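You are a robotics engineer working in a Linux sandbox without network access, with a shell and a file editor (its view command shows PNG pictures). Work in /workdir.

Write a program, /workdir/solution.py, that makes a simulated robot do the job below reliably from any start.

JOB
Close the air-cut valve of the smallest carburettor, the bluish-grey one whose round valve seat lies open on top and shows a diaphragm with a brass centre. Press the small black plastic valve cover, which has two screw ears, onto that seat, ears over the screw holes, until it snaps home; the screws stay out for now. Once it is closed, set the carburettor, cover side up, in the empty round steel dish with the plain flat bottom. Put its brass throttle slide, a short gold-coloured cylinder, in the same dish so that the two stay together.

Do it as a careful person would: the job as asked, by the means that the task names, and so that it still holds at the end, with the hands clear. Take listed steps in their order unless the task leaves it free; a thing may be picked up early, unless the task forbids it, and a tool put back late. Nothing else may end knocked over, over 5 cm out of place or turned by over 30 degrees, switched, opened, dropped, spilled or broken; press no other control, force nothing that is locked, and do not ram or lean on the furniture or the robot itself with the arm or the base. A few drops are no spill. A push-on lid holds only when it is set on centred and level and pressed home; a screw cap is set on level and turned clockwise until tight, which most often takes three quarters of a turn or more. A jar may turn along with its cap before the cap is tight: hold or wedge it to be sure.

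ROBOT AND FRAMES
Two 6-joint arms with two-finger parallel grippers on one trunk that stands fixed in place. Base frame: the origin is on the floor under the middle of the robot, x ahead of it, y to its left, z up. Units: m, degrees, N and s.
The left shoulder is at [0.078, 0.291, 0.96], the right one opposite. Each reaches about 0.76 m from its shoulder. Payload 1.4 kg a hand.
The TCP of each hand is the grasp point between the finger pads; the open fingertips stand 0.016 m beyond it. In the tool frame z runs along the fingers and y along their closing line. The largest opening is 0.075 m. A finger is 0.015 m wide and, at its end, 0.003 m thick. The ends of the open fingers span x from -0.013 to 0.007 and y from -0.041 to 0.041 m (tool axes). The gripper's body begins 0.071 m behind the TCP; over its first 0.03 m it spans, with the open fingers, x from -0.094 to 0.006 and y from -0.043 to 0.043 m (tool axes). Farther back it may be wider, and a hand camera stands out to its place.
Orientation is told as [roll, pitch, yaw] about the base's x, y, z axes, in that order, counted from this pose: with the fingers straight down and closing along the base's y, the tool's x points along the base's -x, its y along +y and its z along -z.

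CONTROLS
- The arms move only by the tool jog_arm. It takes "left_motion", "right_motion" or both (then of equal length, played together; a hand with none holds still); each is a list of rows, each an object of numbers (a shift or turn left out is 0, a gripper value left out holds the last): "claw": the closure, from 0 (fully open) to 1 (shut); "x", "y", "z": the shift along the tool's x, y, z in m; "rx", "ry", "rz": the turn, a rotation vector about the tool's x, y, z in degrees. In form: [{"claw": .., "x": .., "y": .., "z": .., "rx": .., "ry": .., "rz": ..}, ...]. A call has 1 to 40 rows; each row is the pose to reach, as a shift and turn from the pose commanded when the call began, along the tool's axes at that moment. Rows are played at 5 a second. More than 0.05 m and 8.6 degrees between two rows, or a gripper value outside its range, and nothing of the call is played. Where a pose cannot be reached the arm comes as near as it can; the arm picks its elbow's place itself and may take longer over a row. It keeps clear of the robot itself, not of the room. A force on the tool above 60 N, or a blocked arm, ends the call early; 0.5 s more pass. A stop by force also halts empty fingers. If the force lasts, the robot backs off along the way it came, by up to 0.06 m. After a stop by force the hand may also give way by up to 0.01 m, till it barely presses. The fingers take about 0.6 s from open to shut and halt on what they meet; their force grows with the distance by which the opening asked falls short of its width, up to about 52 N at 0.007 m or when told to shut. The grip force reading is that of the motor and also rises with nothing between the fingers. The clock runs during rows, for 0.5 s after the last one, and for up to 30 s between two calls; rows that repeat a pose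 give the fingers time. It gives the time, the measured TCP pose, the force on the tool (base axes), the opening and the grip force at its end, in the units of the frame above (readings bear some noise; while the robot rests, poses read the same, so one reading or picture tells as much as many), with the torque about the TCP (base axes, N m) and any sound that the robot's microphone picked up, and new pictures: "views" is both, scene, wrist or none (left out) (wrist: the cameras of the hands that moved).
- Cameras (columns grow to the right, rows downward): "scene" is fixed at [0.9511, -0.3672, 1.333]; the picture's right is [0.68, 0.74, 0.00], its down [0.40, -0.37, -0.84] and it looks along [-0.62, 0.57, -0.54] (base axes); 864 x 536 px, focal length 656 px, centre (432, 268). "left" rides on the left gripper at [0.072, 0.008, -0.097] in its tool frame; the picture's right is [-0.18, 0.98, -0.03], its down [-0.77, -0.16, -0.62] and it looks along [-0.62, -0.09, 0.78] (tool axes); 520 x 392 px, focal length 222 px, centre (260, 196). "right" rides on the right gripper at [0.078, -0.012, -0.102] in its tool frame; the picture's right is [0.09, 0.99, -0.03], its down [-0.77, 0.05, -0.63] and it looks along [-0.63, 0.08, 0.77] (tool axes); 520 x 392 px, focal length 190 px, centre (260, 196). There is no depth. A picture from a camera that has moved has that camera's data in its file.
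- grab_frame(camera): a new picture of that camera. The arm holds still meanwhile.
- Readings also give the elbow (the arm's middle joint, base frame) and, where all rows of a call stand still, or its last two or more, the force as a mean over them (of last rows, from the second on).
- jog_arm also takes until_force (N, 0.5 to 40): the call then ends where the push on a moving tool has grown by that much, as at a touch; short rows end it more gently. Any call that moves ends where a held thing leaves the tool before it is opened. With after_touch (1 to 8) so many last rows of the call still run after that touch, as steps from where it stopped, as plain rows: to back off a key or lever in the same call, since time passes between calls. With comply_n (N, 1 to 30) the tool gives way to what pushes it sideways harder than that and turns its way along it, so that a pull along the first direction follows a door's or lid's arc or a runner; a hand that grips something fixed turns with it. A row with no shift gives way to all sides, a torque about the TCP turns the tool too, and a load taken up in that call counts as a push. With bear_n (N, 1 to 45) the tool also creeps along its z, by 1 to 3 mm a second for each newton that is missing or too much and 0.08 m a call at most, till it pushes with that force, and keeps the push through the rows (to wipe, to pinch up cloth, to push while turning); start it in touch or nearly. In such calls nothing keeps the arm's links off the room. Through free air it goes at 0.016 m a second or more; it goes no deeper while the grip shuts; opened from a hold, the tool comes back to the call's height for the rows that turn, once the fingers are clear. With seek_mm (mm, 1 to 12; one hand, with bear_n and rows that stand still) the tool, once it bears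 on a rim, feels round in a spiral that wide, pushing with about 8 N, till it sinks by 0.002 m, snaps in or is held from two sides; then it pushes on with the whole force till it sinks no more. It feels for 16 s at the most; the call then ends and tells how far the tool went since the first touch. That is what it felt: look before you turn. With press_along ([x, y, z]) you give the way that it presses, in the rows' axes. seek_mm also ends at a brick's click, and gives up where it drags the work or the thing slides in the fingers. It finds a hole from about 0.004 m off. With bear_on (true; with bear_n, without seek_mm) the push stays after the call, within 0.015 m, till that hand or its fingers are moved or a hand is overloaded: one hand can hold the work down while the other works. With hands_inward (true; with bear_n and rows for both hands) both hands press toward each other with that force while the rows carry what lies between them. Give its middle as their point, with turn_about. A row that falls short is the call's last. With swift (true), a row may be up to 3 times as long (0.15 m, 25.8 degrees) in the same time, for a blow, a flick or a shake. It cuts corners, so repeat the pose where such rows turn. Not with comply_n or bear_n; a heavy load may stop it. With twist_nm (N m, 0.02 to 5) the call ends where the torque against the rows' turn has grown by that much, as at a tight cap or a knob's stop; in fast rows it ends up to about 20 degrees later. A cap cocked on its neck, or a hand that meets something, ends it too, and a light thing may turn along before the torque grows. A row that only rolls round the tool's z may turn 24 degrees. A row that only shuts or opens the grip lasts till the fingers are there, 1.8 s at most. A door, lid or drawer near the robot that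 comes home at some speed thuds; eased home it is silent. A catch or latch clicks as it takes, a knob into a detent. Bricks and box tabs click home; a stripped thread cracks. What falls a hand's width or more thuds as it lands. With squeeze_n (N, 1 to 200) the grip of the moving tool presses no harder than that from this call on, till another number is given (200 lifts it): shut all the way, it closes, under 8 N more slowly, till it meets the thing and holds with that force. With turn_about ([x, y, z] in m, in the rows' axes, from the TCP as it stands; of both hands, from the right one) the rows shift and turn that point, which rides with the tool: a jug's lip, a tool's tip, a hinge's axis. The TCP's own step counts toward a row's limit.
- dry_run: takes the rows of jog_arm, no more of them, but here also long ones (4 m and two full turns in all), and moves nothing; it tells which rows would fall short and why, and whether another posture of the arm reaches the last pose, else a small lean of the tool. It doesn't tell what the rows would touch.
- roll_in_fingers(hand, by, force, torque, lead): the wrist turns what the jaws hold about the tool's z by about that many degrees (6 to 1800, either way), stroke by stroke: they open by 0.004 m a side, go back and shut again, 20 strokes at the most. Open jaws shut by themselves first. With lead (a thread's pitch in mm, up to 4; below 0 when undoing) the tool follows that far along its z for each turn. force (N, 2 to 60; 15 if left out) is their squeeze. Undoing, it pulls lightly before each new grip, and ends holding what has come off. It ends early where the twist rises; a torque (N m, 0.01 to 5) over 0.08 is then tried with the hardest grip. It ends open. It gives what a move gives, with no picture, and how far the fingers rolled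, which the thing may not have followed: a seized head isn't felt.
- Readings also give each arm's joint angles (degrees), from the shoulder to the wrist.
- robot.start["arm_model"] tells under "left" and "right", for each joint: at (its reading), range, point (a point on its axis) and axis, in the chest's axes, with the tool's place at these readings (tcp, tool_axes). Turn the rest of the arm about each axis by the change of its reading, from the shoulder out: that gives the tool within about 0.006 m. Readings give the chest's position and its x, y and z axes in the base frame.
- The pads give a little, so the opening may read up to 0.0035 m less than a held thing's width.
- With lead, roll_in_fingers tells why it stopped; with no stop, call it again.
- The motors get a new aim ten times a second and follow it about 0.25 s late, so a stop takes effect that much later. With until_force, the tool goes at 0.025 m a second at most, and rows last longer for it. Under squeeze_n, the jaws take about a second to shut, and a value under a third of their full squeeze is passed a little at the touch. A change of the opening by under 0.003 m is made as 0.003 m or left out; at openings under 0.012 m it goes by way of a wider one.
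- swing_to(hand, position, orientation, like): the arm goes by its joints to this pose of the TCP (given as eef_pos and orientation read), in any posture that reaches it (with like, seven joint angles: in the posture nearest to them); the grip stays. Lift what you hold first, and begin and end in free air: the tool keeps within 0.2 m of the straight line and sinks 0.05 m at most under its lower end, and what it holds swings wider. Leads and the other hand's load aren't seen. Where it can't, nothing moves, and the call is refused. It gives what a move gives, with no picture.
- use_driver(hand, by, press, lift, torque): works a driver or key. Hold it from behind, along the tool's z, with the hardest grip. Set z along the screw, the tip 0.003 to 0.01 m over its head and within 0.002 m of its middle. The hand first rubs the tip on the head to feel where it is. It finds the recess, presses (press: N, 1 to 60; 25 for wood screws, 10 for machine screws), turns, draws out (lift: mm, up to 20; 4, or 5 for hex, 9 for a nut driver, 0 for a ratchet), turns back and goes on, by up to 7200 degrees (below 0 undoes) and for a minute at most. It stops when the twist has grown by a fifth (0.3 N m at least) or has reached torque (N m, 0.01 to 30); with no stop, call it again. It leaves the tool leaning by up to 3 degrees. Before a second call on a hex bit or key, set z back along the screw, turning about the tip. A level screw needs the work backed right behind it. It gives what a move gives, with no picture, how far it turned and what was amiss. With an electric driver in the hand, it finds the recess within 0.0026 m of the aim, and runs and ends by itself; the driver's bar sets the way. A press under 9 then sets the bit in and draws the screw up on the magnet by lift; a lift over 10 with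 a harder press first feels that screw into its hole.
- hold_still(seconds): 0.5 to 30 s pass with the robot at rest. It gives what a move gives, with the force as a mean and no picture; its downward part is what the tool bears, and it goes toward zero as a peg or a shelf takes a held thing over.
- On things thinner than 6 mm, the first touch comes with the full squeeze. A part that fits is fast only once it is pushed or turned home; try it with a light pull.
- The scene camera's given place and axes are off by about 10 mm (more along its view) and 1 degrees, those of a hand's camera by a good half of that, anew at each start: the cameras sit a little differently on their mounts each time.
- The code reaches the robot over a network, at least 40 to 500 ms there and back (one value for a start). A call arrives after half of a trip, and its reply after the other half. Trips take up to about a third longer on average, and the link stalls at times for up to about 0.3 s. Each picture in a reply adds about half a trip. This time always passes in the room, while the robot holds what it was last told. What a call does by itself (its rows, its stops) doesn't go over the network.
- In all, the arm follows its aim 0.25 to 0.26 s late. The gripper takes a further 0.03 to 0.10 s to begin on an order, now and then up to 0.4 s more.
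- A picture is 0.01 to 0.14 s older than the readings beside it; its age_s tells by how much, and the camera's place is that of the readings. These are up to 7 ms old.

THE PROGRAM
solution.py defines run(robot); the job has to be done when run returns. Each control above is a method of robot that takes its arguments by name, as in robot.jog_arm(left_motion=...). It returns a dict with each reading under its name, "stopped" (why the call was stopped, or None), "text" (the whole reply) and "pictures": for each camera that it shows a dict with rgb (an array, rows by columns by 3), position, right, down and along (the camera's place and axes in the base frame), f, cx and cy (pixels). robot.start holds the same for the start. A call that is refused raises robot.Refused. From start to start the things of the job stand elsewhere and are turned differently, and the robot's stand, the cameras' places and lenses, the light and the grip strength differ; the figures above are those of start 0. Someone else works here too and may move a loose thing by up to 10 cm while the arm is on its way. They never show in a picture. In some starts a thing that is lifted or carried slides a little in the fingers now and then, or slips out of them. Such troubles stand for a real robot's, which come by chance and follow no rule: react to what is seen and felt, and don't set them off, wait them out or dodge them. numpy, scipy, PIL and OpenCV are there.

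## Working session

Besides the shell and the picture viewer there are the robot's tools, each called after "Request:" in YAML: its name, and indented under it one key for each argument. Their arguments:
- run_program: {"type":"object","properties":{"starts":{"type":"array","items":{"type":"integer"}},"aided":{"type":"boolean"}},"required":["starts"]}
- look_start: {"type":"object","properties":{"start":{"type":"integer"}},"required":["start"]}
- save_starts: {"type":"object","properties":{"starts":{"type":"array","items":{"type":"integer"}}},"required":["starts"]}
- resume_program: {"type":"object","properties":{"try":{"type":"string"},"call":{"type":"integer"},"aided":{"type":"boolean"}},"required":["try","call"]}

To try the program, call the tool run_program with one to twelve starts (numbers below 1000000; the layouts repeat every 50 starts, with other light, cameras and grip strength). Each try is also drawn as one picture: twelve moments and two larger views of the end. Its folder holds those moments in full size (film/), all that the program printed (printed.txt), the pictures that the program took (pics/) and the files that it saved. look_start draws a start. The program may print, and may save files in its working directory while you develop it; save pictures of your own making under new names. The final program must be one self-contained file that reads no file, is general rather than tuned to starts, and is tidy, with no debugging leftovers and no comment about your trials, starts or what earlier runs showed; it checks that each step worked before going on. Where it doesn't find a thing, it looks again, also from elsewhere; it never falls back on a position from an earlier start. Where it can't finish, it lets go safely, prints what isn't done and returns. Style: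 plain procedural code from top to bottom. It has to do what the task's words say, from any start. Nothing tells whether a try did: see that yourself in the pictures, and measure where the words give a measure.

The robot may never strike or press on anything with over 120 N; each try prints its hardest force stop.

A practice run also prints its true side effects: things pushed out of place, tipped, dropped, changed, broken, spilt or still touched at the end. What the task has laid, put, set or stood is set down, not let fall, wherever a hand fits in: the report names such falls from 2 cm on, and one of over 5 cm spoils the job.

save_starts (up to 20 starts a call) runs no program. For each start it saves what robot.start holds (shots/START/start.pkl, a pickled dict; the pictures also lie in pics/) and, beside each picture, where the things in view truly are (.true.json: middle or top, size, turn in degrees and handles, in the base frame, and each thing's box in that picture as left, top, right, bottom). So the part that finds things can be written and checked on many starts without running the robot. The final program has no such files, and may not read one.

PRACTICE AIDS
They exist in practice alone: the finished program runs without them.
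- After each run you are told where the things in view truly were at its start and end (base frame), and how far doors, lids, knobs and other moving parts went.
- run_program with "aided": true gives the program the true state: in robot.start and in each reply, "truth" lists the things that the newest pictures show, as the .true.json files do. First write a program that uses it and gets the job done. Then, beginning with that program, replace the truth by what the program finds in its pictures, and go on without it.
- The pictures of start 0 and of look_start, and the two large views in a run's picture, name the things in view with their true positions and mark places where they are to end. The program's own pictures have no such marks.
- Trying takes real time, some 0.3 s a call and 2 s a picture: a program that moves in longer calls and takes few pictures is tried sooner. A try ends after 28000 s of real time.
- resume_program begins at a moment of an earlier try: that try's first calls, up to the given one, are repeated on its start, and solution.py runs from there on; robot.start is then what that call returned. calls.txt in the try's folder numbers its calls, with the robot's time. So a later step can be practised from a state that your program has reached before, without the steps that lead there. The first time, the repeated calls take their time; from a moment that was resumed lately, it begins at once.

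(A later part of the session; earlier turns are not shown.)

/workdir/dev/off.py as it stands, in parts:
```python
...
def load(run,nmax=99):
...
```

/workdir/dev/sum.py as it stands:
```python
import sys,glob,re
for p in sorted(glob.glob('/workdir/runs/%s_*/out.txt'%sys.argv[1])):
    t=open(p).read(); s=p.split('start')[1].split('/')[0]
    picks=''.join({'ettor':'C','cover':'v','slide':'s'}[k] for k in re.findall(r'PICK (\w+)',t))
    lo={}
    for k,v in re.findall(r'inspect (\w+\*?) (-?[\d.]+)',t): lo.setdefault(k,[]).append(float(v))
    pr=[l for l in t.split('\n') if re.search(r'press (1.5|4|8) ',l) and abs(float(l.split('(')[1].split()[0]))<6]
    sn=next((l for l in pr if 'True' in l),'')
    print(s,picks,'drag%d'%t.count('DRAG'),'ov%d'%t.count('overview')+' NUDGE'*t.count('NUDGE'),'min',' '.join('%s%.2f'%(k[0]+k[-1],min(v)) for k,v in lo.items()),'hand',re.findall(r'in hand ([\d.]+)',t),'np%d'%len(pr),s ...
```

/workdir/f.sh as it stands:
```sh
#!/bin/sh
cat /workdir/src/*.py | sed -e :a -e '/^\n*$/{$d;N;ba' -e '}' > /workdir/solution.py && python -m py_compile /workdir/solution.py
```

```bash
cd /workdir && python dev/sum.py 046
```

```text
2201 vCs drag0 ov1 min dh0.61 er0.69 cr0.91 se0.65 e*0.72 hand ['0.65'] np2 press 1.5 (-0.9 -0.6 -0.2 0.2 0.2 0.2)  []  cpu 150 sim 683 MB 505
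2302 vCs drag0 ov1 min dh0.67 er0.76 cr0.92 se0.71 e*0.74 hand ['0.65'] np5 press 1.5 (0.4 0.7 0.1 0.2 0.0 3.7)  []  cpu 153 sim 768 MB 509
2406 CvCs drag0 ov1 min dh0.68 er0.77 cr0.91 se0.29 e*0.75 hand ['0.65'] np2 press 1.5 (0.3 0.9 -0.5 -0.1 0.0 0.1)  []  cpu 177 sim 785 MB 540
2508 vCs drag0 ov1 min dh0.66 er0.77 cr0.91 se0.23 e*0.76 hand ['0.66'] np2 press 1.5 (-0.8 -0.2 -0.6 -0.0 0.0 -0.2)  []  cpu 154 sim 721 MB 520
2610 vCs drag0 ov1 min dh0.75 er0.71 cr0.91 se0.72 e*0.72 hand ['0.69'] np2 press 1.5 (-0.2 -1.0 -0.6 -0.0 0.0 0.1)  []  cpu 146 sim 676 MB 507
2713 CvCs drag0 ov1 min dh0.57 er0.77 cr0.92 se0.72 e*0.77 hand ['0.68'] np2 press 1.5 (-0.6 0.7 -0.8 0.1 0.1 -0.0)  []  cpu 162 sim 720 MB 495
```

View /workdir/runs/046_start2201/film.png

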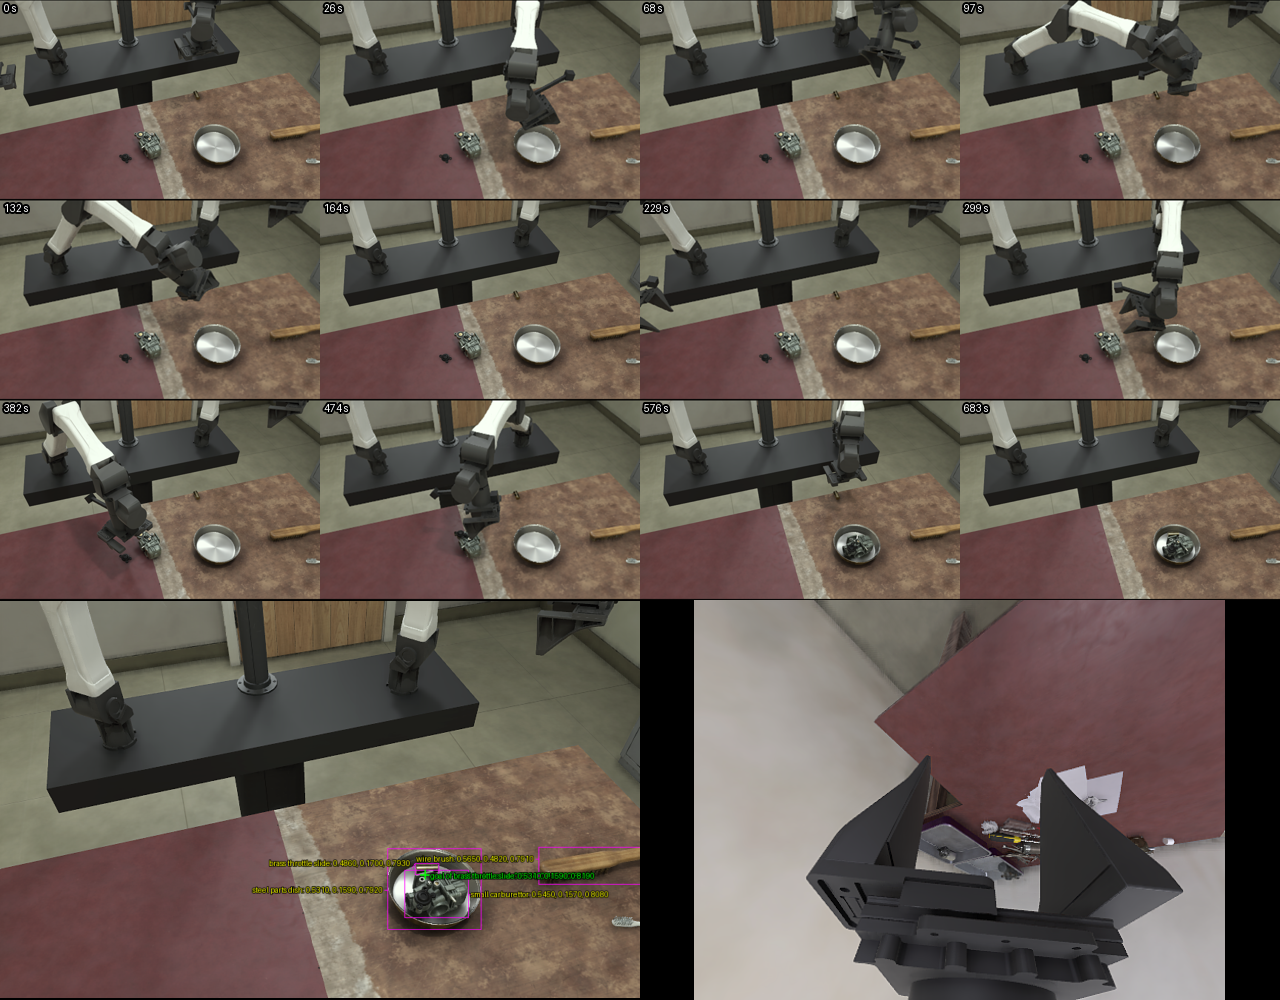

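```bash
cd /workdir && cat dev/tail.py && for s in 2406 2508; do echo == $s; grep -n -i "slide" runs/046_start$s/printed.txt | cut -c1-200; done
```

```text
# ======== development only
import pickle, time, traceback, builtins
np.set_printoptions(linewidth=200,precision=2,suppress=True)
_out=open('out.txt','w'); DBG={'log':[],'truth':{},'n':0,'t':0}
def dbg(*a):
    builtins.print(DBG['n'],*a,file=_out); _out.flush()
class Spy:
    def __init__(s,r):
        s.r=r; s.start=r.start; s.Refused=r.Refused
        if len(s.start['pictures'])<3:
            s.start=r.hold_still(seconds=0.5); s.start['pictures']={c:r.grab_frame(camera=c)['pictures'][c] for c in ('left','right')}
        s.note('start',{},s.start)
    def note(s,n,k,o):
        DBG['log'].append((n,k,{a:b for a,b in o.items() if a!='pictures'})); DBG['t']=o.get('t',DBG['t'])
        for t in o.get('truth') or []: DBG['truth'][t['name']]=t
        if 't' in o: DBG['last']=o
        ex=[l for l in o['text'].split('\n') if l and not l.startswith(('left_','right_','chest','t:','truth','right joints','left joints','stops so far'))]
        if n not in('start','grab_frame') and (ex or o.get('stopped')): dbg('   >>',n,o.get('stopped'),str(ex)[:300])
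    def __getattr__(s,n):
        def f(**k):
            o=getattr(s.r,n)(**k); DBG['n']+=1; s.note(n,k,o); return o
        return f
_make_view=make_view; ALLV=[]
def make_view(picture,arm=None):
    if 'job' not in DBG: return _make_view(picture,arm)
    for w in [w for w in ALLV[2:] if not w.arm and not any(w is u for u in DBG["job"].overview+[u for t in DBG["job"].things for u in getattr(t,"views",[])])][:-3]:
        for k in ("grey","warmth","free","tone","edges"):
            if not any(w is u for u in DBG["job"].views): vars(w).pop(k,None)
    v=_make_view(picture,arm); v.rgb=picture['rgb']; v.truth=dict(DBG['truth']); v.n=DBG['n']; ALLV.append(v); return v
_begin=begin
def begin(robot):
    DBG['job']=_begin(robot); return DBG['job']
_run=run
def run(robot):
    t0=time.process_time()
    try: _run(Spy(robot))
    except Exception: dbg(traceback.format_exc()); builtins.print('CRASH',traceback.format_exc()[-300:])
    finally:
        import resource; dbg('cpu %d'%(time.process_time()-t0),'sim %d'%DBG['t'],'MB',resource.getrusage(0).ru_maxrss//1024)
        job=DBG['job']; job.robot=None
        for v in ALLV:
            for k in ('grey','warmth','free','looks','tone','edges'): vars(v).pop(k,None)
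        job.links=np.array(job.links,'f4')
        keep=Record(**{k:v for k,v in vars(job).items() if k in('arms','views','links','errors','misfit')})
        pickle.dump((keep,ALLV,DBG['log']),open('job.pkl','wb'))
def _gs(g):
    z=g.pose[:3,2]; y=g.pose[:3,1]; h=np.degrees(np.arctan2(-y[0],y[1])); return 'w%d h%d l%d'%(g.width,round(h),round(np.degrees(np.arcsin(z[0]*np.cos(np.radians(h))+z[1]*np.sin(np.radians(h))))))
def _f(a): return '('+' '.join('%.1f'%x for x in np.ravel(a))+')'
def _wrap(name,before=None,after=None):
    f=globals().get(name)
    if f is None: return
    def g(*a,**k):
        s=before(*a,**k) if before else None
        try: r=f(*a,**k)
        except Trouble as t:
            if not getattr(t,'told',0): t.told=1; dbg('!! TROUBLE',name,t)
            raise
        if after: after(r,s,*a,**k)
        return r
    globals()[name]=g
_wrap('refine',None,lambda r,s,*a,**k: DBG.setdefault('ref',[]).append(r))
_wrap('inspect',None,lambda r,s,job,th,guess: dbg('inspect',th.name[-5:]+'*'*(r[2] is CARB_CLOSED),'%.2f'%r[0],'(%d %d %d)'%(*r[1][:2],wrap(r[1][2])),'moved %.1f'%length((r[1]-guess)[:2])))
_wrap('overview',lambda job: dbg('overview'))
def _look_after(r,s,job,arm): DBG['jump']=_f((tool_pose(arm)-s)[:3,3])+' n%d'%sum(l[0]==len(job.views)-1 for l in job.links)
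_wrap('look',lambda job,arm: tool_pose(arm),_look_after)
_confirm=confirm
def confirm(job,arm,th):
    DBG['ref']=[]; p=th.place
    try: _confirm(job,arm,th)
    finally: dbg(' confirm',th.name[-5:],*['%.2f %s'%(r[0],_f(r[1]-p)) for r in DBG['ref'][2:]],'D',*['%.2f/%d'%(r[0],apart(r[1],job.dish.place)) for r in DBG['ref'][:2]],'jump',DBG['jump'])
_wrap('pick',lambda job,th,arm,g: dbg('PICK',th.name[-5:],arm.name,_gs(g)),lambda r,s,job,th,arm,g: dbg(' held',_f(to_vector(r@invert(g.pose))),'w%.1f'%arm.width,'bend%d'%arm.joints[2]))
_wrap('set_down',lambda job,th,arm,held,goal: dbg(' set_down',_f(place_of(goal)),'z%d'%goal[2,3],'from z%d'%(tool_pose(arm)@invert(held))[2,3],'load%.1f'%arm.load,'w%.1f'%arm.width) or DBG.update(want=goal@held,held=held))
_wrap('let_go',lambda job,arm,o: dbg(' let_go w%.1f'%arm.width,_f(to_vector(DBG['held']@invert(DBG.pop('want'))@tool_pose(arm)@invert(DBG['held']))) if 'want' in DBG else ''))
_wrap('measure_hold',None,lambda r,s,job,arm,held: dbg(' in hand %.2f'%DBG['ref'][-1][0],_f(to_vector(held@invert(r))),'w%.1f'%arm.width))
_wrap('press_cover',lambda job,arm,held: DBG.update(held=held))
def _move_after(r,s,job,arm,pose,pace=8,press=0):
    if press>=1.5 and not arm.load: dbg('  press',press,_f(to_vector(invert(resting(job,job.carb)@COVER_HOME)@tool_pose(arm)@invert(DBG['held']))),'bend%d'%arm.joints[2],job.snapped)
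_wrap('move',None,_move_after)
_wrap('drag',lambda job,arm,h,goal: dbg('DRAG to',_f(place_of(goal))))
for _n in ('carry','locate','fit_cover','advance'): _wrap(_n)

_plan_to_dish=plan_to_dish
def plan_to_dish(job,th):
    r=_plan_to_dish(job,th)
    keep=Record(**{k:v for k,v in vars(job).items() if k not in('robot','views','links')})
    if r is None or DBG.get('dump'):
        pickle.dump(keep,open('plan_%d.pkl'%DBG['n'],'wb'))

    return r

_wrap('stray_diaphragm',None,lambda r,s,job: r and dbg('dia',_f((r[0]-r[1])[:2,3])))
_wrap('reseat_diaphragm',lambda job,arm,g: dbg('NUDGE',arm.name,_gs(g)) or DBG.update(held=g.pose))
== 2406
== 2508
```

```bash
cd /workdir && for s in 2406 2508; do echo == $s; f=$(find runs/046_start$s -name out.txt); grep -E "inspect slide|confirm slide|overview|PICK" $f | cut -c1-200; done
```

```text
== 2406
57 overview
107 inspect slide 0.29 (816 362 146) moved 1.6
112 inspect slide 0.71 (348 171 143) moved 0.8
112 PICK ettor left w34 h0 l37
143 PICK cover right w24 h116 l0
189 PICK ettor left w34 h0 l45
226 PICK slide left w16 h180 l12
229  confirm slide 0.73 (0.7 0.4 -1.9) 0.51 (-1.7 -0.1 1.0) D 0.53/1 0.70/0 jump (0.3 0.0 0.2) n420
260 inspect slide 0.96 (373 317 -101) moved 0.6
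== 2508
55 overview
96 inspect slide 0.60 (259 118 6) moved 2.2
103 inspect slide 0.23 (775 -1 171) moved 2.0
110 inspect slide 0.45 (697 61 133) moved 3.3
110 PICK cover right w24 h116 l0
155 PICK ettor left w49 h90 l20
190 PICK slide left w16 h0 l12
193  confirm slide 0.66 (6.1 1.8 -2.1) 0.63 (-1.4 2.8 -9.3) D 0.38/3 0.72/1 jump (0.0 0.0 0.4) n375
223 inspect slide 1.01 (474 271 93) moved 8.1
```

```bash
cd /workdir && ./f.sh && wc -l solution.py && grep -n -E "development|pickle|open\(|truth|dbg" solution.py; awk 'length>100' solution.py | wc -l; md5sum solution.py; cp solution.py tmp/final_047.py
```

```text
1565 solution.py
0
4e015e6bd5693bf400f9d227e036d426  solution.py
```

Request:
run_program:
  starts: [45,46,47,48,49,2814]

```text
start 45: the program ran to its end; ended at 1072 s after 326 calls; force stops 0; side effects: none; picture: runs/047_start45/film.png
truly, at the start (base frame, m): small carburettor middle [0.703, -0.078, 0.806], turned 38.0 degrees; steel parts dish middle [0.558, 0.185, 0.803], turned -14.0 degrees; brass throttle slide middle [0.537, -0.035, 0.791], turned 48.0 degrees
truly, at the end (base frame, m): small carburettor middle [0.573, 0.182, 0.82], turned 0.0 degrees; steel parts dish middle [0.558, 0.185, 0.803], turned -14.0 degrees; brass throttle slide middle [0.514, 0.197, 0.805], turned -105.0 degrees
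Done

start 46: the program ran to its end; ended at 755 s after 244 calls; force stops 0; side effects: none; picture: runs/047_start46/film.png
truly, at the start (base frame, m): small carburettor middle [0.425, -0.03, 0.802], turned 83.0 degrees; steel parts dish middle [0.351, 0.191, 0.799], turned -177.0 degrees; brass throttle slide middle [0.24, -0.027, 0.787], turned -106.0 degrees; black valve cover middle [0.384, -0.208, 0.783], turned -104.0 degrees; valve diaphragm middle [0.458, -0.018, 0.823]; wire brush middle [0.521, 0.347, 0.798], turned -106.0 degrees
truly, at the end (base frame, m): small carburettor middle [0.359, 0.198, 0.816], turned 40.0 degrees; steel parts dish middle [0.351, 0.191, 0.799], turned -177.0 degrees; brass throttle slide middle [0.336, 0.152, 0.801], turned 159.0 degrees; black valve cover middle [0.391, 0.184, 0.843], turned 39.0 degrees; wire brush middle [0.521, 0.347, 0.798], turned -106.0 degrees; long paper towel middle [0.598, -0.542, 0.78], its own corners [[0.51, -0.458, 0.779], [0.489, -0.555, 0.779], [0.688, -0.583, 0.781], [0.626, -0.481, 0.781]], 100% lying open
Done

start 47: the program ran to its end; ended at 836 s after 229 calls; force stops 0; side effects: none; picture: runs/047_start47/film.png
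truly, at the start (base frame, m): small carburettor middle [0.432, -0.059, 0.8], turned -105.0 degrees; steel parts dish middle [0.537, 0.127, 0.798], turned 80.0 degrees; brass throttle slide middle [0.323, 0.078, 0.785], turned 124.0 degrees; valve diaphragm middle [0.397, -0.066, 0.822]; black valve cover middle [0.463, -0.164, 0.781], turned -95.0 degrees; long paper towel middle [0.659, -0.495, 0.779], its own corners [[0.571, -0.413, 0.777], [0.551, -0.511, 0.777], [0.751, -0.534, 0.779], [0.687, -0.434, 0.78]], 100% lying open
truly, at the end (base frame, m): small carburettor middle [0.564, 0.054, 0.814], turned 20.0 degrees; steel parts dish middle [0.552, 0.048, 0.798], turned 78.0 degrees; brass throttle slide middle [0.516, 0.046, 0.799], turned -77.0 degrees; wire brush middle [0.602, 0.39, 0.797], turned -81.0 degrees
Setback: the throttle slide may have been moved
Done

start 48: the program ran to its end; ended at 784 s after 255 calls; force stops 0; side effects: none; picture: runs/047_start48/film.png
truly, at the start (base frame, m): small carburettor middle [0.416, -0.065, 0.799], turned 51.0 degrees; steel parts dish middle [0.5, 0.132, 0.796], turned -170.0 degrees; brass throttle slide middle [0.354, 0.076, 0.784], turned -12.0 degrees; valve diaphragm middle [0.451, -0.073, 0.82]; black valve cover middle [0.434, -0.169, 0.779], turned -75.0 degrees
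truly, at the end (base frame, m): small carburettor middle [0.512, 0.127, 0.813], turned -20.0 degrees; steel parts dish middle [0.5, 0.132, 0.796], turned -170.0 degrees; brass throttle slide middle [0.462, 0.16, 0.798], turned 55.0 degrees; wire brush middle [0.557, 0.48, 0.795], turned -80.0 degrees
Done

start 49: the program ran to its end; ended at 629 s after 197 calls; force stops 0; side effects: none; picture: runs/047_start49/film.png
truly, at the start (base frame, m): small carburettor middle [0.275, -0.277, 0.794], turned -49.0 degrees; steel parts dish middle [0.498, -0.087, 0.791], turned -178.0 degrees; brass throttle slide middle [0.295, -0.107, 0.779], turned -146.0 degrees; valve diaphragm middle [0.261, -0.309, 0.815]; black valve cover middle [0.27, -0.398, 0.775], turned -128.0 degrees; paper offcut middle [0.56, -0.464, 0.789], its own corners [[0.56, -0.404, 0.782], [0.522, -0.497, 0.771], [0.55, -0.503, 0.787], [0.61, -0.45, 0.814]], 100% lying open; clutch pulley middle [0.631, -0.467, 0.791], turned -131.0 degrees; white wrapping paper middle [0.686, -0.403, 0.79], its own corners [[0.679, -0.307, 0.771], [0.58, -0.389, 0.778], [0.669, -0.495, 0.808], [0.794, -0.395, 0.775]], 100% lying open
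truly, at the end (base frame, m): small carburettor middle [0.491, -0.098, 0.808], turned -119.0 degrees; steel parts dish middle [0.498, -0.087, 0.791], turned -178.0 degrees; brass throttle slide middle [0.527, -0.056, 0.793], turned -42.0 degrees; paper offcut middle [0.56, -0.464, 0.789], its own corners [[0.56, -0.404, 0.782], [0.522, -0.497, 0.771], [0.55, -0.503, 0.787], [0.61, -0.45, 0.814]], 100% lying open; long paper towel middle [0.223, -0.793, 0.772], its own corners [[0.202, -0.674, 0.771], [0.127, -0.741, 0.771], [0.273, -0.879, 0.773], [0.282, -0.761, 0.773]], 100% lying open; flat paper towel middle [0.293, -0.786, 0.771], its own corners [[0.299, -0.663, 0.771], [0.157, -0.783, 0.771], [0.295, -0.889, 0.779], [0.422, -0.802, 0.771]], 100% lying open; crumpled tissue middle [0.319, -0.81, 0.779]
Done

start 2814: the program ran to its end; ended at 788 s after 249 calls; force stops 0; side effects: none; picture: runs/047_start2814/film.png
truly, at the start (base frame, m): small carburettor middle [0.515, 0.02, 0.802], turned 151.0 degrees; steel parts dish middle [0.402, 0.228, 0.799], turned 5.0 degrees; brass throttle slide middle [0.254, -0.026, 0.787], turned 14.0 degrees; valve diaphragm middle [0.517, 0.056, 0.823]; black valve cover middle [0.458, -0.171, 0.783], turned -98.0 degrees; wire brush middle [0.562, 0.449, 0.798], turned -92.0 degrees
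truly, at the end (base frame, m): small carburettor middle [0.416, 0.226, 0.816], turned -1.0 degrees; steel parts dish middle [0.402, 0.228, 0.799], turned 5.0 degrees; brass throttle slide middle [0.358, 0.242, 0.801], turned -106.0 degrees; black valve cover middle [0.432, 0.195, 0.843], turned -2.0 degrees
truly, parts that move: parts scale tare button slides from 0 (shut) to 2 (open) mm: -0 at the start, -0 to -0 on the way, -0 at the end; throttle drum turns from 0 (shut) to 75 (open) degrees: -0 at the start, -0 to -0 on the way, -0 at the end; choke lever turns from 0 (shut) to 50 (open) degrees: 0 at the start, 0 to 0 on the way, 0 at the end
Done
```

```bash
cd /workdir && ls runs/047_start45 && ls runs/047_start45/pics | tail -8 && f=$(ls runs/047_start45/pics/*.json | tail -1) && head -c 600 $f; echo; grep -il snap runs/047_start45/*.txt; tail -3 runs/047_start45/calls.txt | cut -c1-200
```

```text
calls.txt
film
film.png
pics
printed.txt
solution.py
360_left.json
360_left.png
362_left.json
362_left.png
364_left.json
364_left.png
367_left.json
367_left.png
{"position": [0.5349, 0.2775, 0.9788], "right": [0.7328, -0.4937, 0.4682], "down": [-0.657, -0.3346, 0.6756], "along": [-0.1769, -0.8026, -0.5696], "f": 208.5, "cx": 260.0, "cy": 196.0, "age_s": 0.037}
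324 1069.5 s jog_arm
325 1070.5 s swing_to
326 1071.6 s jog_arm
```

```bash
cd /workdir && cat > dev/ends.py <<'E'
import sys,glob,json,numpy as np,cv2
# usage: ends.py RUN start:x,y,z ...
run=sys.argv[1]; tiles=[]
for a in sys.argv[2:]:
    s,p=a.split(':'); p=np.array(eval(p))
    opts=[]
    for j in sorted(glob.glob(f'runs/{run}_start{s}/pics/*.json'))[-5:]:
        if 'scene' in j or 'true' in j: continue
        d=json.load(open(j)); v=p-d['position']; z=v@d['along']
        u=np.array([d['cx']+d['f']*(v@d['right'])/z,d['cy']+d['f']*(v@d['down'])/z])
        opts.append((-v[2]/np.linalg.norm(v)**1.5,j,u,d['f']*0.085/z))
    _,j,u,r=max(opts,key=lambda o:o[0])
    im=cv2.imread(j[:-5]+'.png'); k=210/r
    t=cv2.warpAffine(im,np.array([[k,0,210-k*u[0]],[0,k,210-k*u[1]]]),(420,420),flags=cv2.INTER_CUBIC)
    t=np.uint8(255*(t/255)**0.7)
    cv2.putText(t,s,(5,22),0,0.7,(0,255,255),2); tiles.append(t)
while len(tiles)%3: tiles.append(tiles[0]*0)
cv2.imwrite(f'tmp/ends_{run}.png',np.vstack([np.hstack(tiles[i:i+3]) for i in range(0,len(tiles),3)]))
E
python dev/ends.py 047 45:0.558,0.185,0.82 46:0.351,0.191,0.816 47:0.552,0.048,0.814 48:0.5,0.132,0.813 49:0.498,-0.087,0.808 2814:0.402,0.228,0.816
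```

```text
(no output)
```

View /workdir/tmp/ends_047.png

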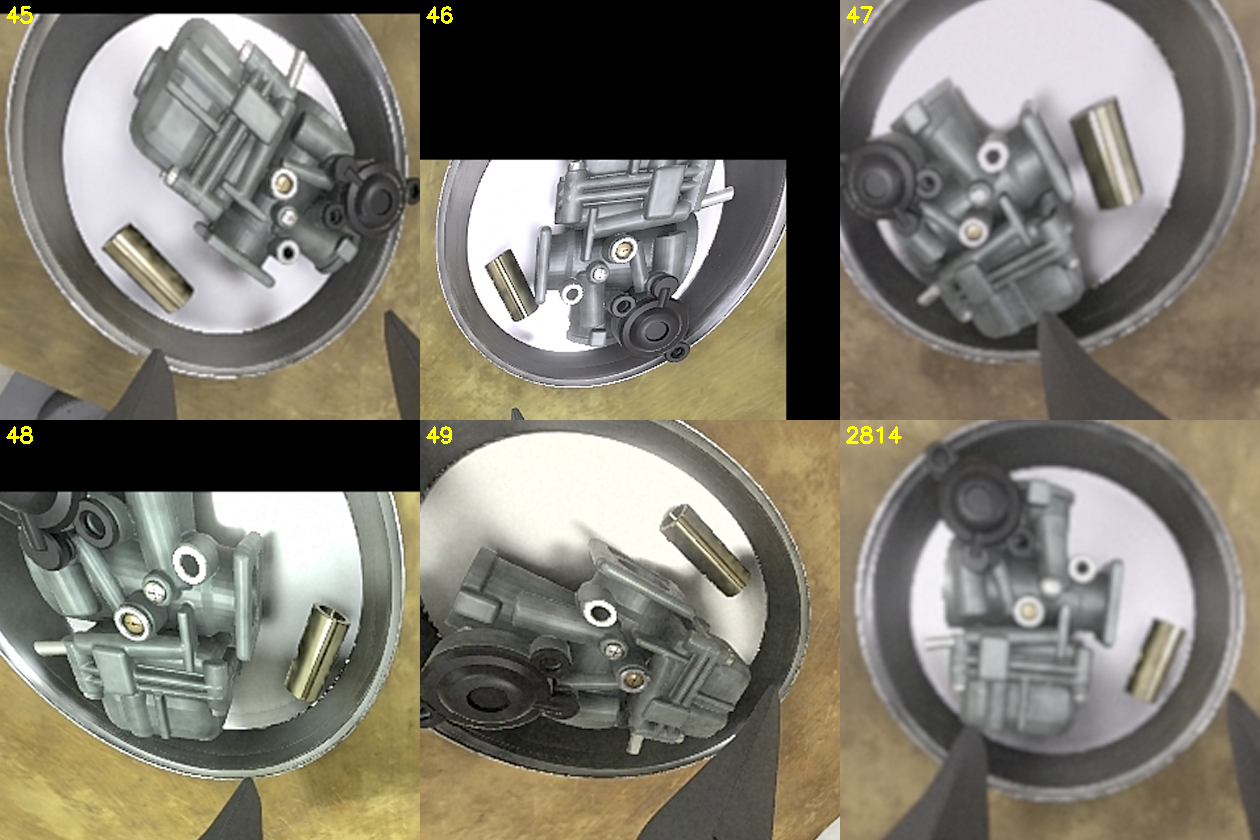

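Request:
run_program:
  starts: [3019,3128,3244,3333,3424,3537]

```text
start 3019: the program ran to its end; ended at 782 s after 255 calls; force stops 0; side effects: none; picture: runs/048_start3019/film.png
truly, at the start (base frame, m): small carburettor middle [0.421, 0.066, 0.798], turned 90.0 degrees; steel parts dish middle [0.441, 0.218, 0.796], turned 95.0 degrees; brass throttle slide middle [0.313, 0.132, 0.783], turned -168.0 degrees; black valve cover middle [0.399, -0.089, 0.779], turned -70.0 degrees; valve diaphragm middle [0.452, 0.082, 0.819]; wire brush middle [0.472, 0.526, 0.795], turned -81.0 degrees; paper offcut middle [0.661, 0.069, 0.799], its own corners [[0.627, 0.119, 0.792], [0.654, 0.022, 0.775], [0.677, 0.033, 0.795], [0.689, 0.108, 0.834]], 98% lying open; white wrapping paper middle [0.706, 0.193, 0.794], its own corners [[0.637, 0.259, 0.775], [0.618, 0.133, 0.781], [0.755, 0.112, 0.813], [0.781, 0.271, 0.78]], 100% lying open
truly, at the end (base frame, m): small carburettor middle [0.456, 0.217, 0.812], turned 1.0 degrees; steel parts dish middle [0.441, 0.218, 0.796], turned 95.0 degrees; brass throttle slide middle [0.398, 0.232, 0.798], turned 76.0 degrees; wire brush middle [0.472, 0.526, 0.795], turned -81.0 degrees; black valve cover middle [0.473, 0.186, 0.84], turned 0.0 degrees; valve diaphragm middle [0.473, 0.186, 0.833]
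Done

start 3128: the program ran to its end; ended at 749 s after 248 calls; force stops 0; side effects: none; picture: runs/048_start3128/film.png
truly, at the start (base frame, m): small carburettor middle [0.549, 0.097, 0.813], turned 91.0 degrees; steel parts dish middle [0.397, 0.257, 0.81], turned 72.0 degrees; brass throttle slide middle [0.403, 0.041, 0.798], turned 9.0 degrees; black valve cover middle [0.434, -0.121, 0.793], turned -107.0 degrees; valve diaphragm middle [0.581, 0.114, 0.834]; wire brush middle [0.569, 0.447, 0.809], turned -79.0 degrees
truly, at the end (base frame, m): small carburettor middle [0.419, 0.261, 0.827], turned 1.0 degrees; steel parts dish middle [0.397, 0.258, 0.81], turned 72.0 degrees; brass throttle slide middle [0.366, 0.224, 0.812], turned -44.0 degrees; black valve cover middle [0.436, 0.231, 0.854], turned -2.0 degrees; wire brush middle [0.569, 0.447, 0.809], turned -79.0 degrees
truly, parts that move: parts scale tare button slides from 0 (shut) to 2 (open) mm: -0 at the start, -0 to -0 on the way, -0 at the end; choke lever turns from 0 (shut) to 50 (open) degrees: 0 at the start, 0 to 0 on the way, 0 at the end
Done

start 3244: the program ran to its end; ended at 661 s after 220 calls; force stops 0; side effects: none; picture: runs/048_start3244/film.png
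truly, at the start (base frame, m): small carburettor middle [0.322, -0.014, 0.802], turned -22.0 degrees; steel parts dish middle [0.417, 0.216, 0.799], turned -175.0 degrees; brass throttle slide middle [0.195, 0.048, 0.787], turned -83.0 degrees; valve diaphragm middle [0.325, -0.049, 0.823]; black valve cover middle [0.366, -0.151, 0.783], turned -86.0 degrees; wire brush middle [0.418, 0.462, 0.799], turned -120.0 degrees; paper offcut middle [0.642, -0.01, 0.796], its own corners [[0.604, 0.037, 0.79], [0.633, -0.06, 0.779], [0.659, -0.046, 0.794], [0.673, 0.033, 0.821]], 100% lying open
truly, at the end (base frame, m): small carburettor middle [0.404, 0.222, 0.816], turned 161.0 degrees; steel parts dish middle [0.417, 0.216, 0.799], turned -175.0 degrees; brass throttle slide middle [0.447, 0.196, 0.801], turned -124.0 degrees; wire brush middle [0.418, 0.462, 0.799], turned -120.0 degrees; black valve cover middle [0.399, 0.257, 0.843], turned 160.0 degrees; valve diaphragm middle [0.399, 0.257, 0.837]; small cleaning brush middle [0.522, 0.5, 0.787], turned -99.0 degrees; long paper towel middle [0.607, -0.476, 0.78], its own corners [[0.512, -0.401, 0.779], [0.5, -0.5, 0.779], [0.701, -0.508, 0.781], [0.63, -0.413, 0.781]], 100% lying open
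truly, parts that move: parts scale tare button slides from 0 (shut) to 2 (open) mm: -0 at the start, -0 to -0 on the way, -0 at the end; dark starter shaft turns from 0 (shut) to 360 (open) degrees: -0 at the start, -0 to -0 on the way, -0 at the end
Done

start 3333: the program ran to its end; ended at 694 s after 221 calls; force stops 0; side effects: none; picture: runs/048_start3333/film.png
truly, at the start (base frame, m): small carburettor middle [0.44, -0.11, 0.802], turned 3.0 degrees; steel parts dish middle [0.439, 0.21, 0.8], turned 16.0 degrees; brass throttle slide middle [0.367, 0.082, 0.787], turned 141.0 degrees; valve diaphragm middle [0.458, -0.141, 0.824]; black valve cover middle [0.508, -0.201, 0.783], turned -71.0 degrees
truly, at the end (base frame, m): small carburettor middle [0.446, 0.301, 0.816], turned 0.0 degrees; steel parts dish middle [0.43, 0.301, 0.8], turned 15.0 degrees; brass throttle slide middle [0.389, 0.318, 0.801], turned 75.0 degrees; black valve cover middle [0.462, 0.271, 0.844], turned -1.0 degrees; wire brush middle [0.522, 0.455, 0.799], turned -78.0 degrees
Done

start 3424: the program ran to its end; ended at 668 s after 218 calls; force stops 0; side effects: none; picture: runs/048_start3424/film.png
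truly, at the start (base frame, m): small carburettor middle [0.366, 0.03, 0.812], turned -57.0 degrees; steel parts dish middle [0.426, 0.19, 0.809], turned 147.0 degrees; brass throttle slide middle [0.301, 0.125, 0.797], turned 140.0 degrees; valve diaphragm middle [0.348, -0.001, 0.833]; black valve cover middle [0.401, -0.124, 0.793], turned -98.0 degrees; wire brush middle [0.504, 0.522, 0.808], turned -112.0 degrees
truly, at the end (base frame, m): small carburettor middle [0.439, 0.189, 0.826], turned 0.0 degrees; steel parts dish middle [0.426, 0.19, 0.809], turned 147.0 degrees; brass throttle slide middle [0.382, 0.2, 0.811], turned -104.0 degrees; wire brush middle [0.504, 0.522, 0.808], turned -112.0 degrees; black valve cover middle [0.455, 0.159, 0.853], turned 0.0 degrees; long paper towel middle [0.624, -0.439, 0.79], its own corners [[0.53, -0.363, 0.789], [0.517, -0.462, 0.789], [0.718, -0.473, 0.791], [0.648, -0.377, 0.791]], 100% lying open
Done

start 3537: the program ran to its end; ended at 831 s after 285 calls; force stops 0; side effects: none; picture: runs/048_start3537/film.png
truly, at the start (base frame, m): small carburettor middle [0.713, 0.096, 0.806], turned -9.0 degrees; steel parts dish middle [0.534, 0.335, 0.803], turned 26.0 degrees; brass throttle slide middle [0.502, 0.163, 0.791], turned 2.0 degrees; black valve cover middle [0.649, -0.051, 0.787], turned -84.0 degrees
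truly, at the end (base frame, m): small carburettor middle [0.547, 0.339, 0.82], turned 20.0 degrees; steel parts dish middle [0.534, 0.335, 0.803], turned 26.0 degrees; brass throttle slide middle [0.492, 0.32, 0.805], turned -70.0 degrees; black valve cover middle [0.573, 0.316, 0.847], turned 20.0 degrees; valve diaphragm middle [0.573, 0.316, 0.841]
Done
```

```bash
cd /workdir && python dev/ends.py 048 3019:0.441,0.218,0.82 3128:0.397,0.258,0.835 3244:0.417,0.216,0.825 3333:0.43,0.301,0.825 3424:0.426,0.19,0.835 3537:0.534,0.335,0.83 && md5sum solution.py runs/047_start45/solution.py runs/048_start3537/solution.py && cat runs/04[78]_*/printed.txt | sort | uniq -c
```

```text
4e015e6bd5693bf400f9d227e036d426  solution.py
4e015e6bd5693bf400f9d227e036d426  runs/047_start45/solution.py
4e015e6bd5693bf400f9d227e036d426  runs/048_start3537/solution.py
     12 Done
      1 Setback: the throttle slide may have been moved
```

View /workdir/tmp/ends_048.png

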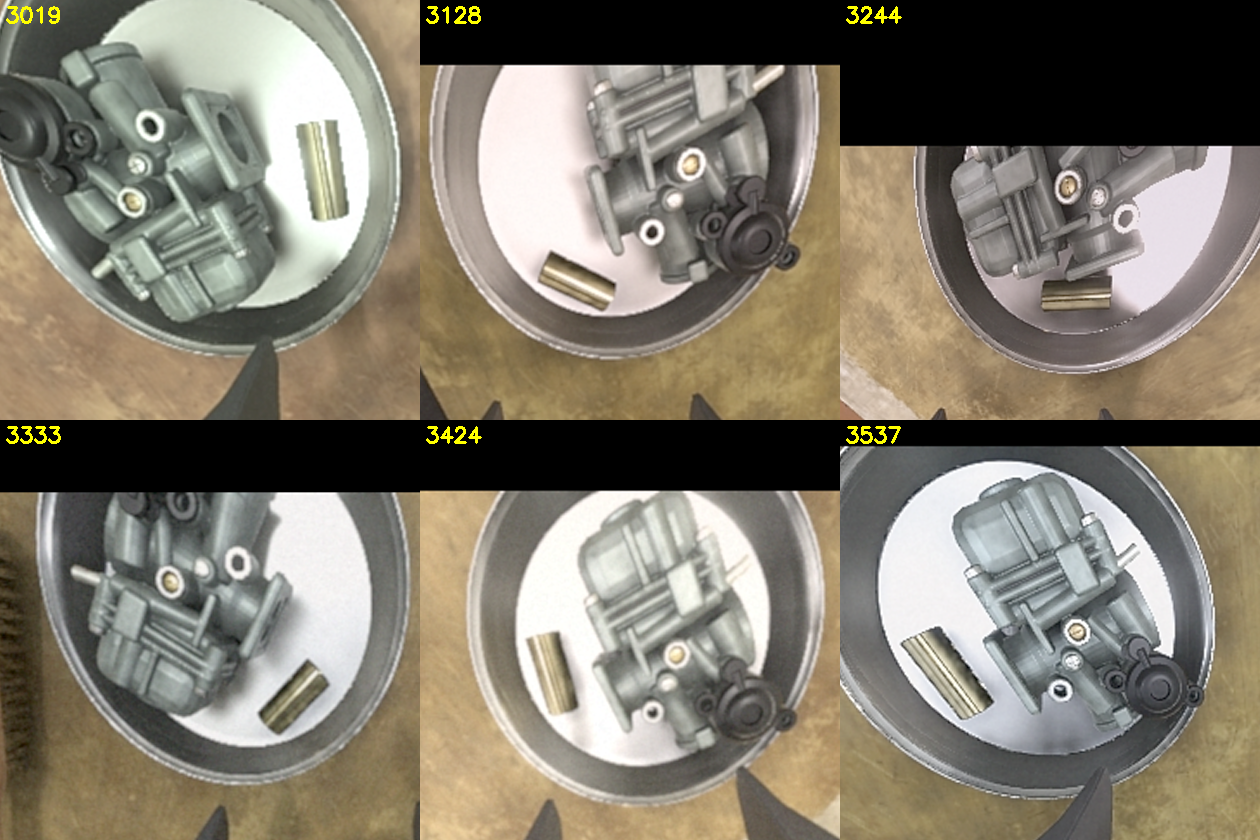

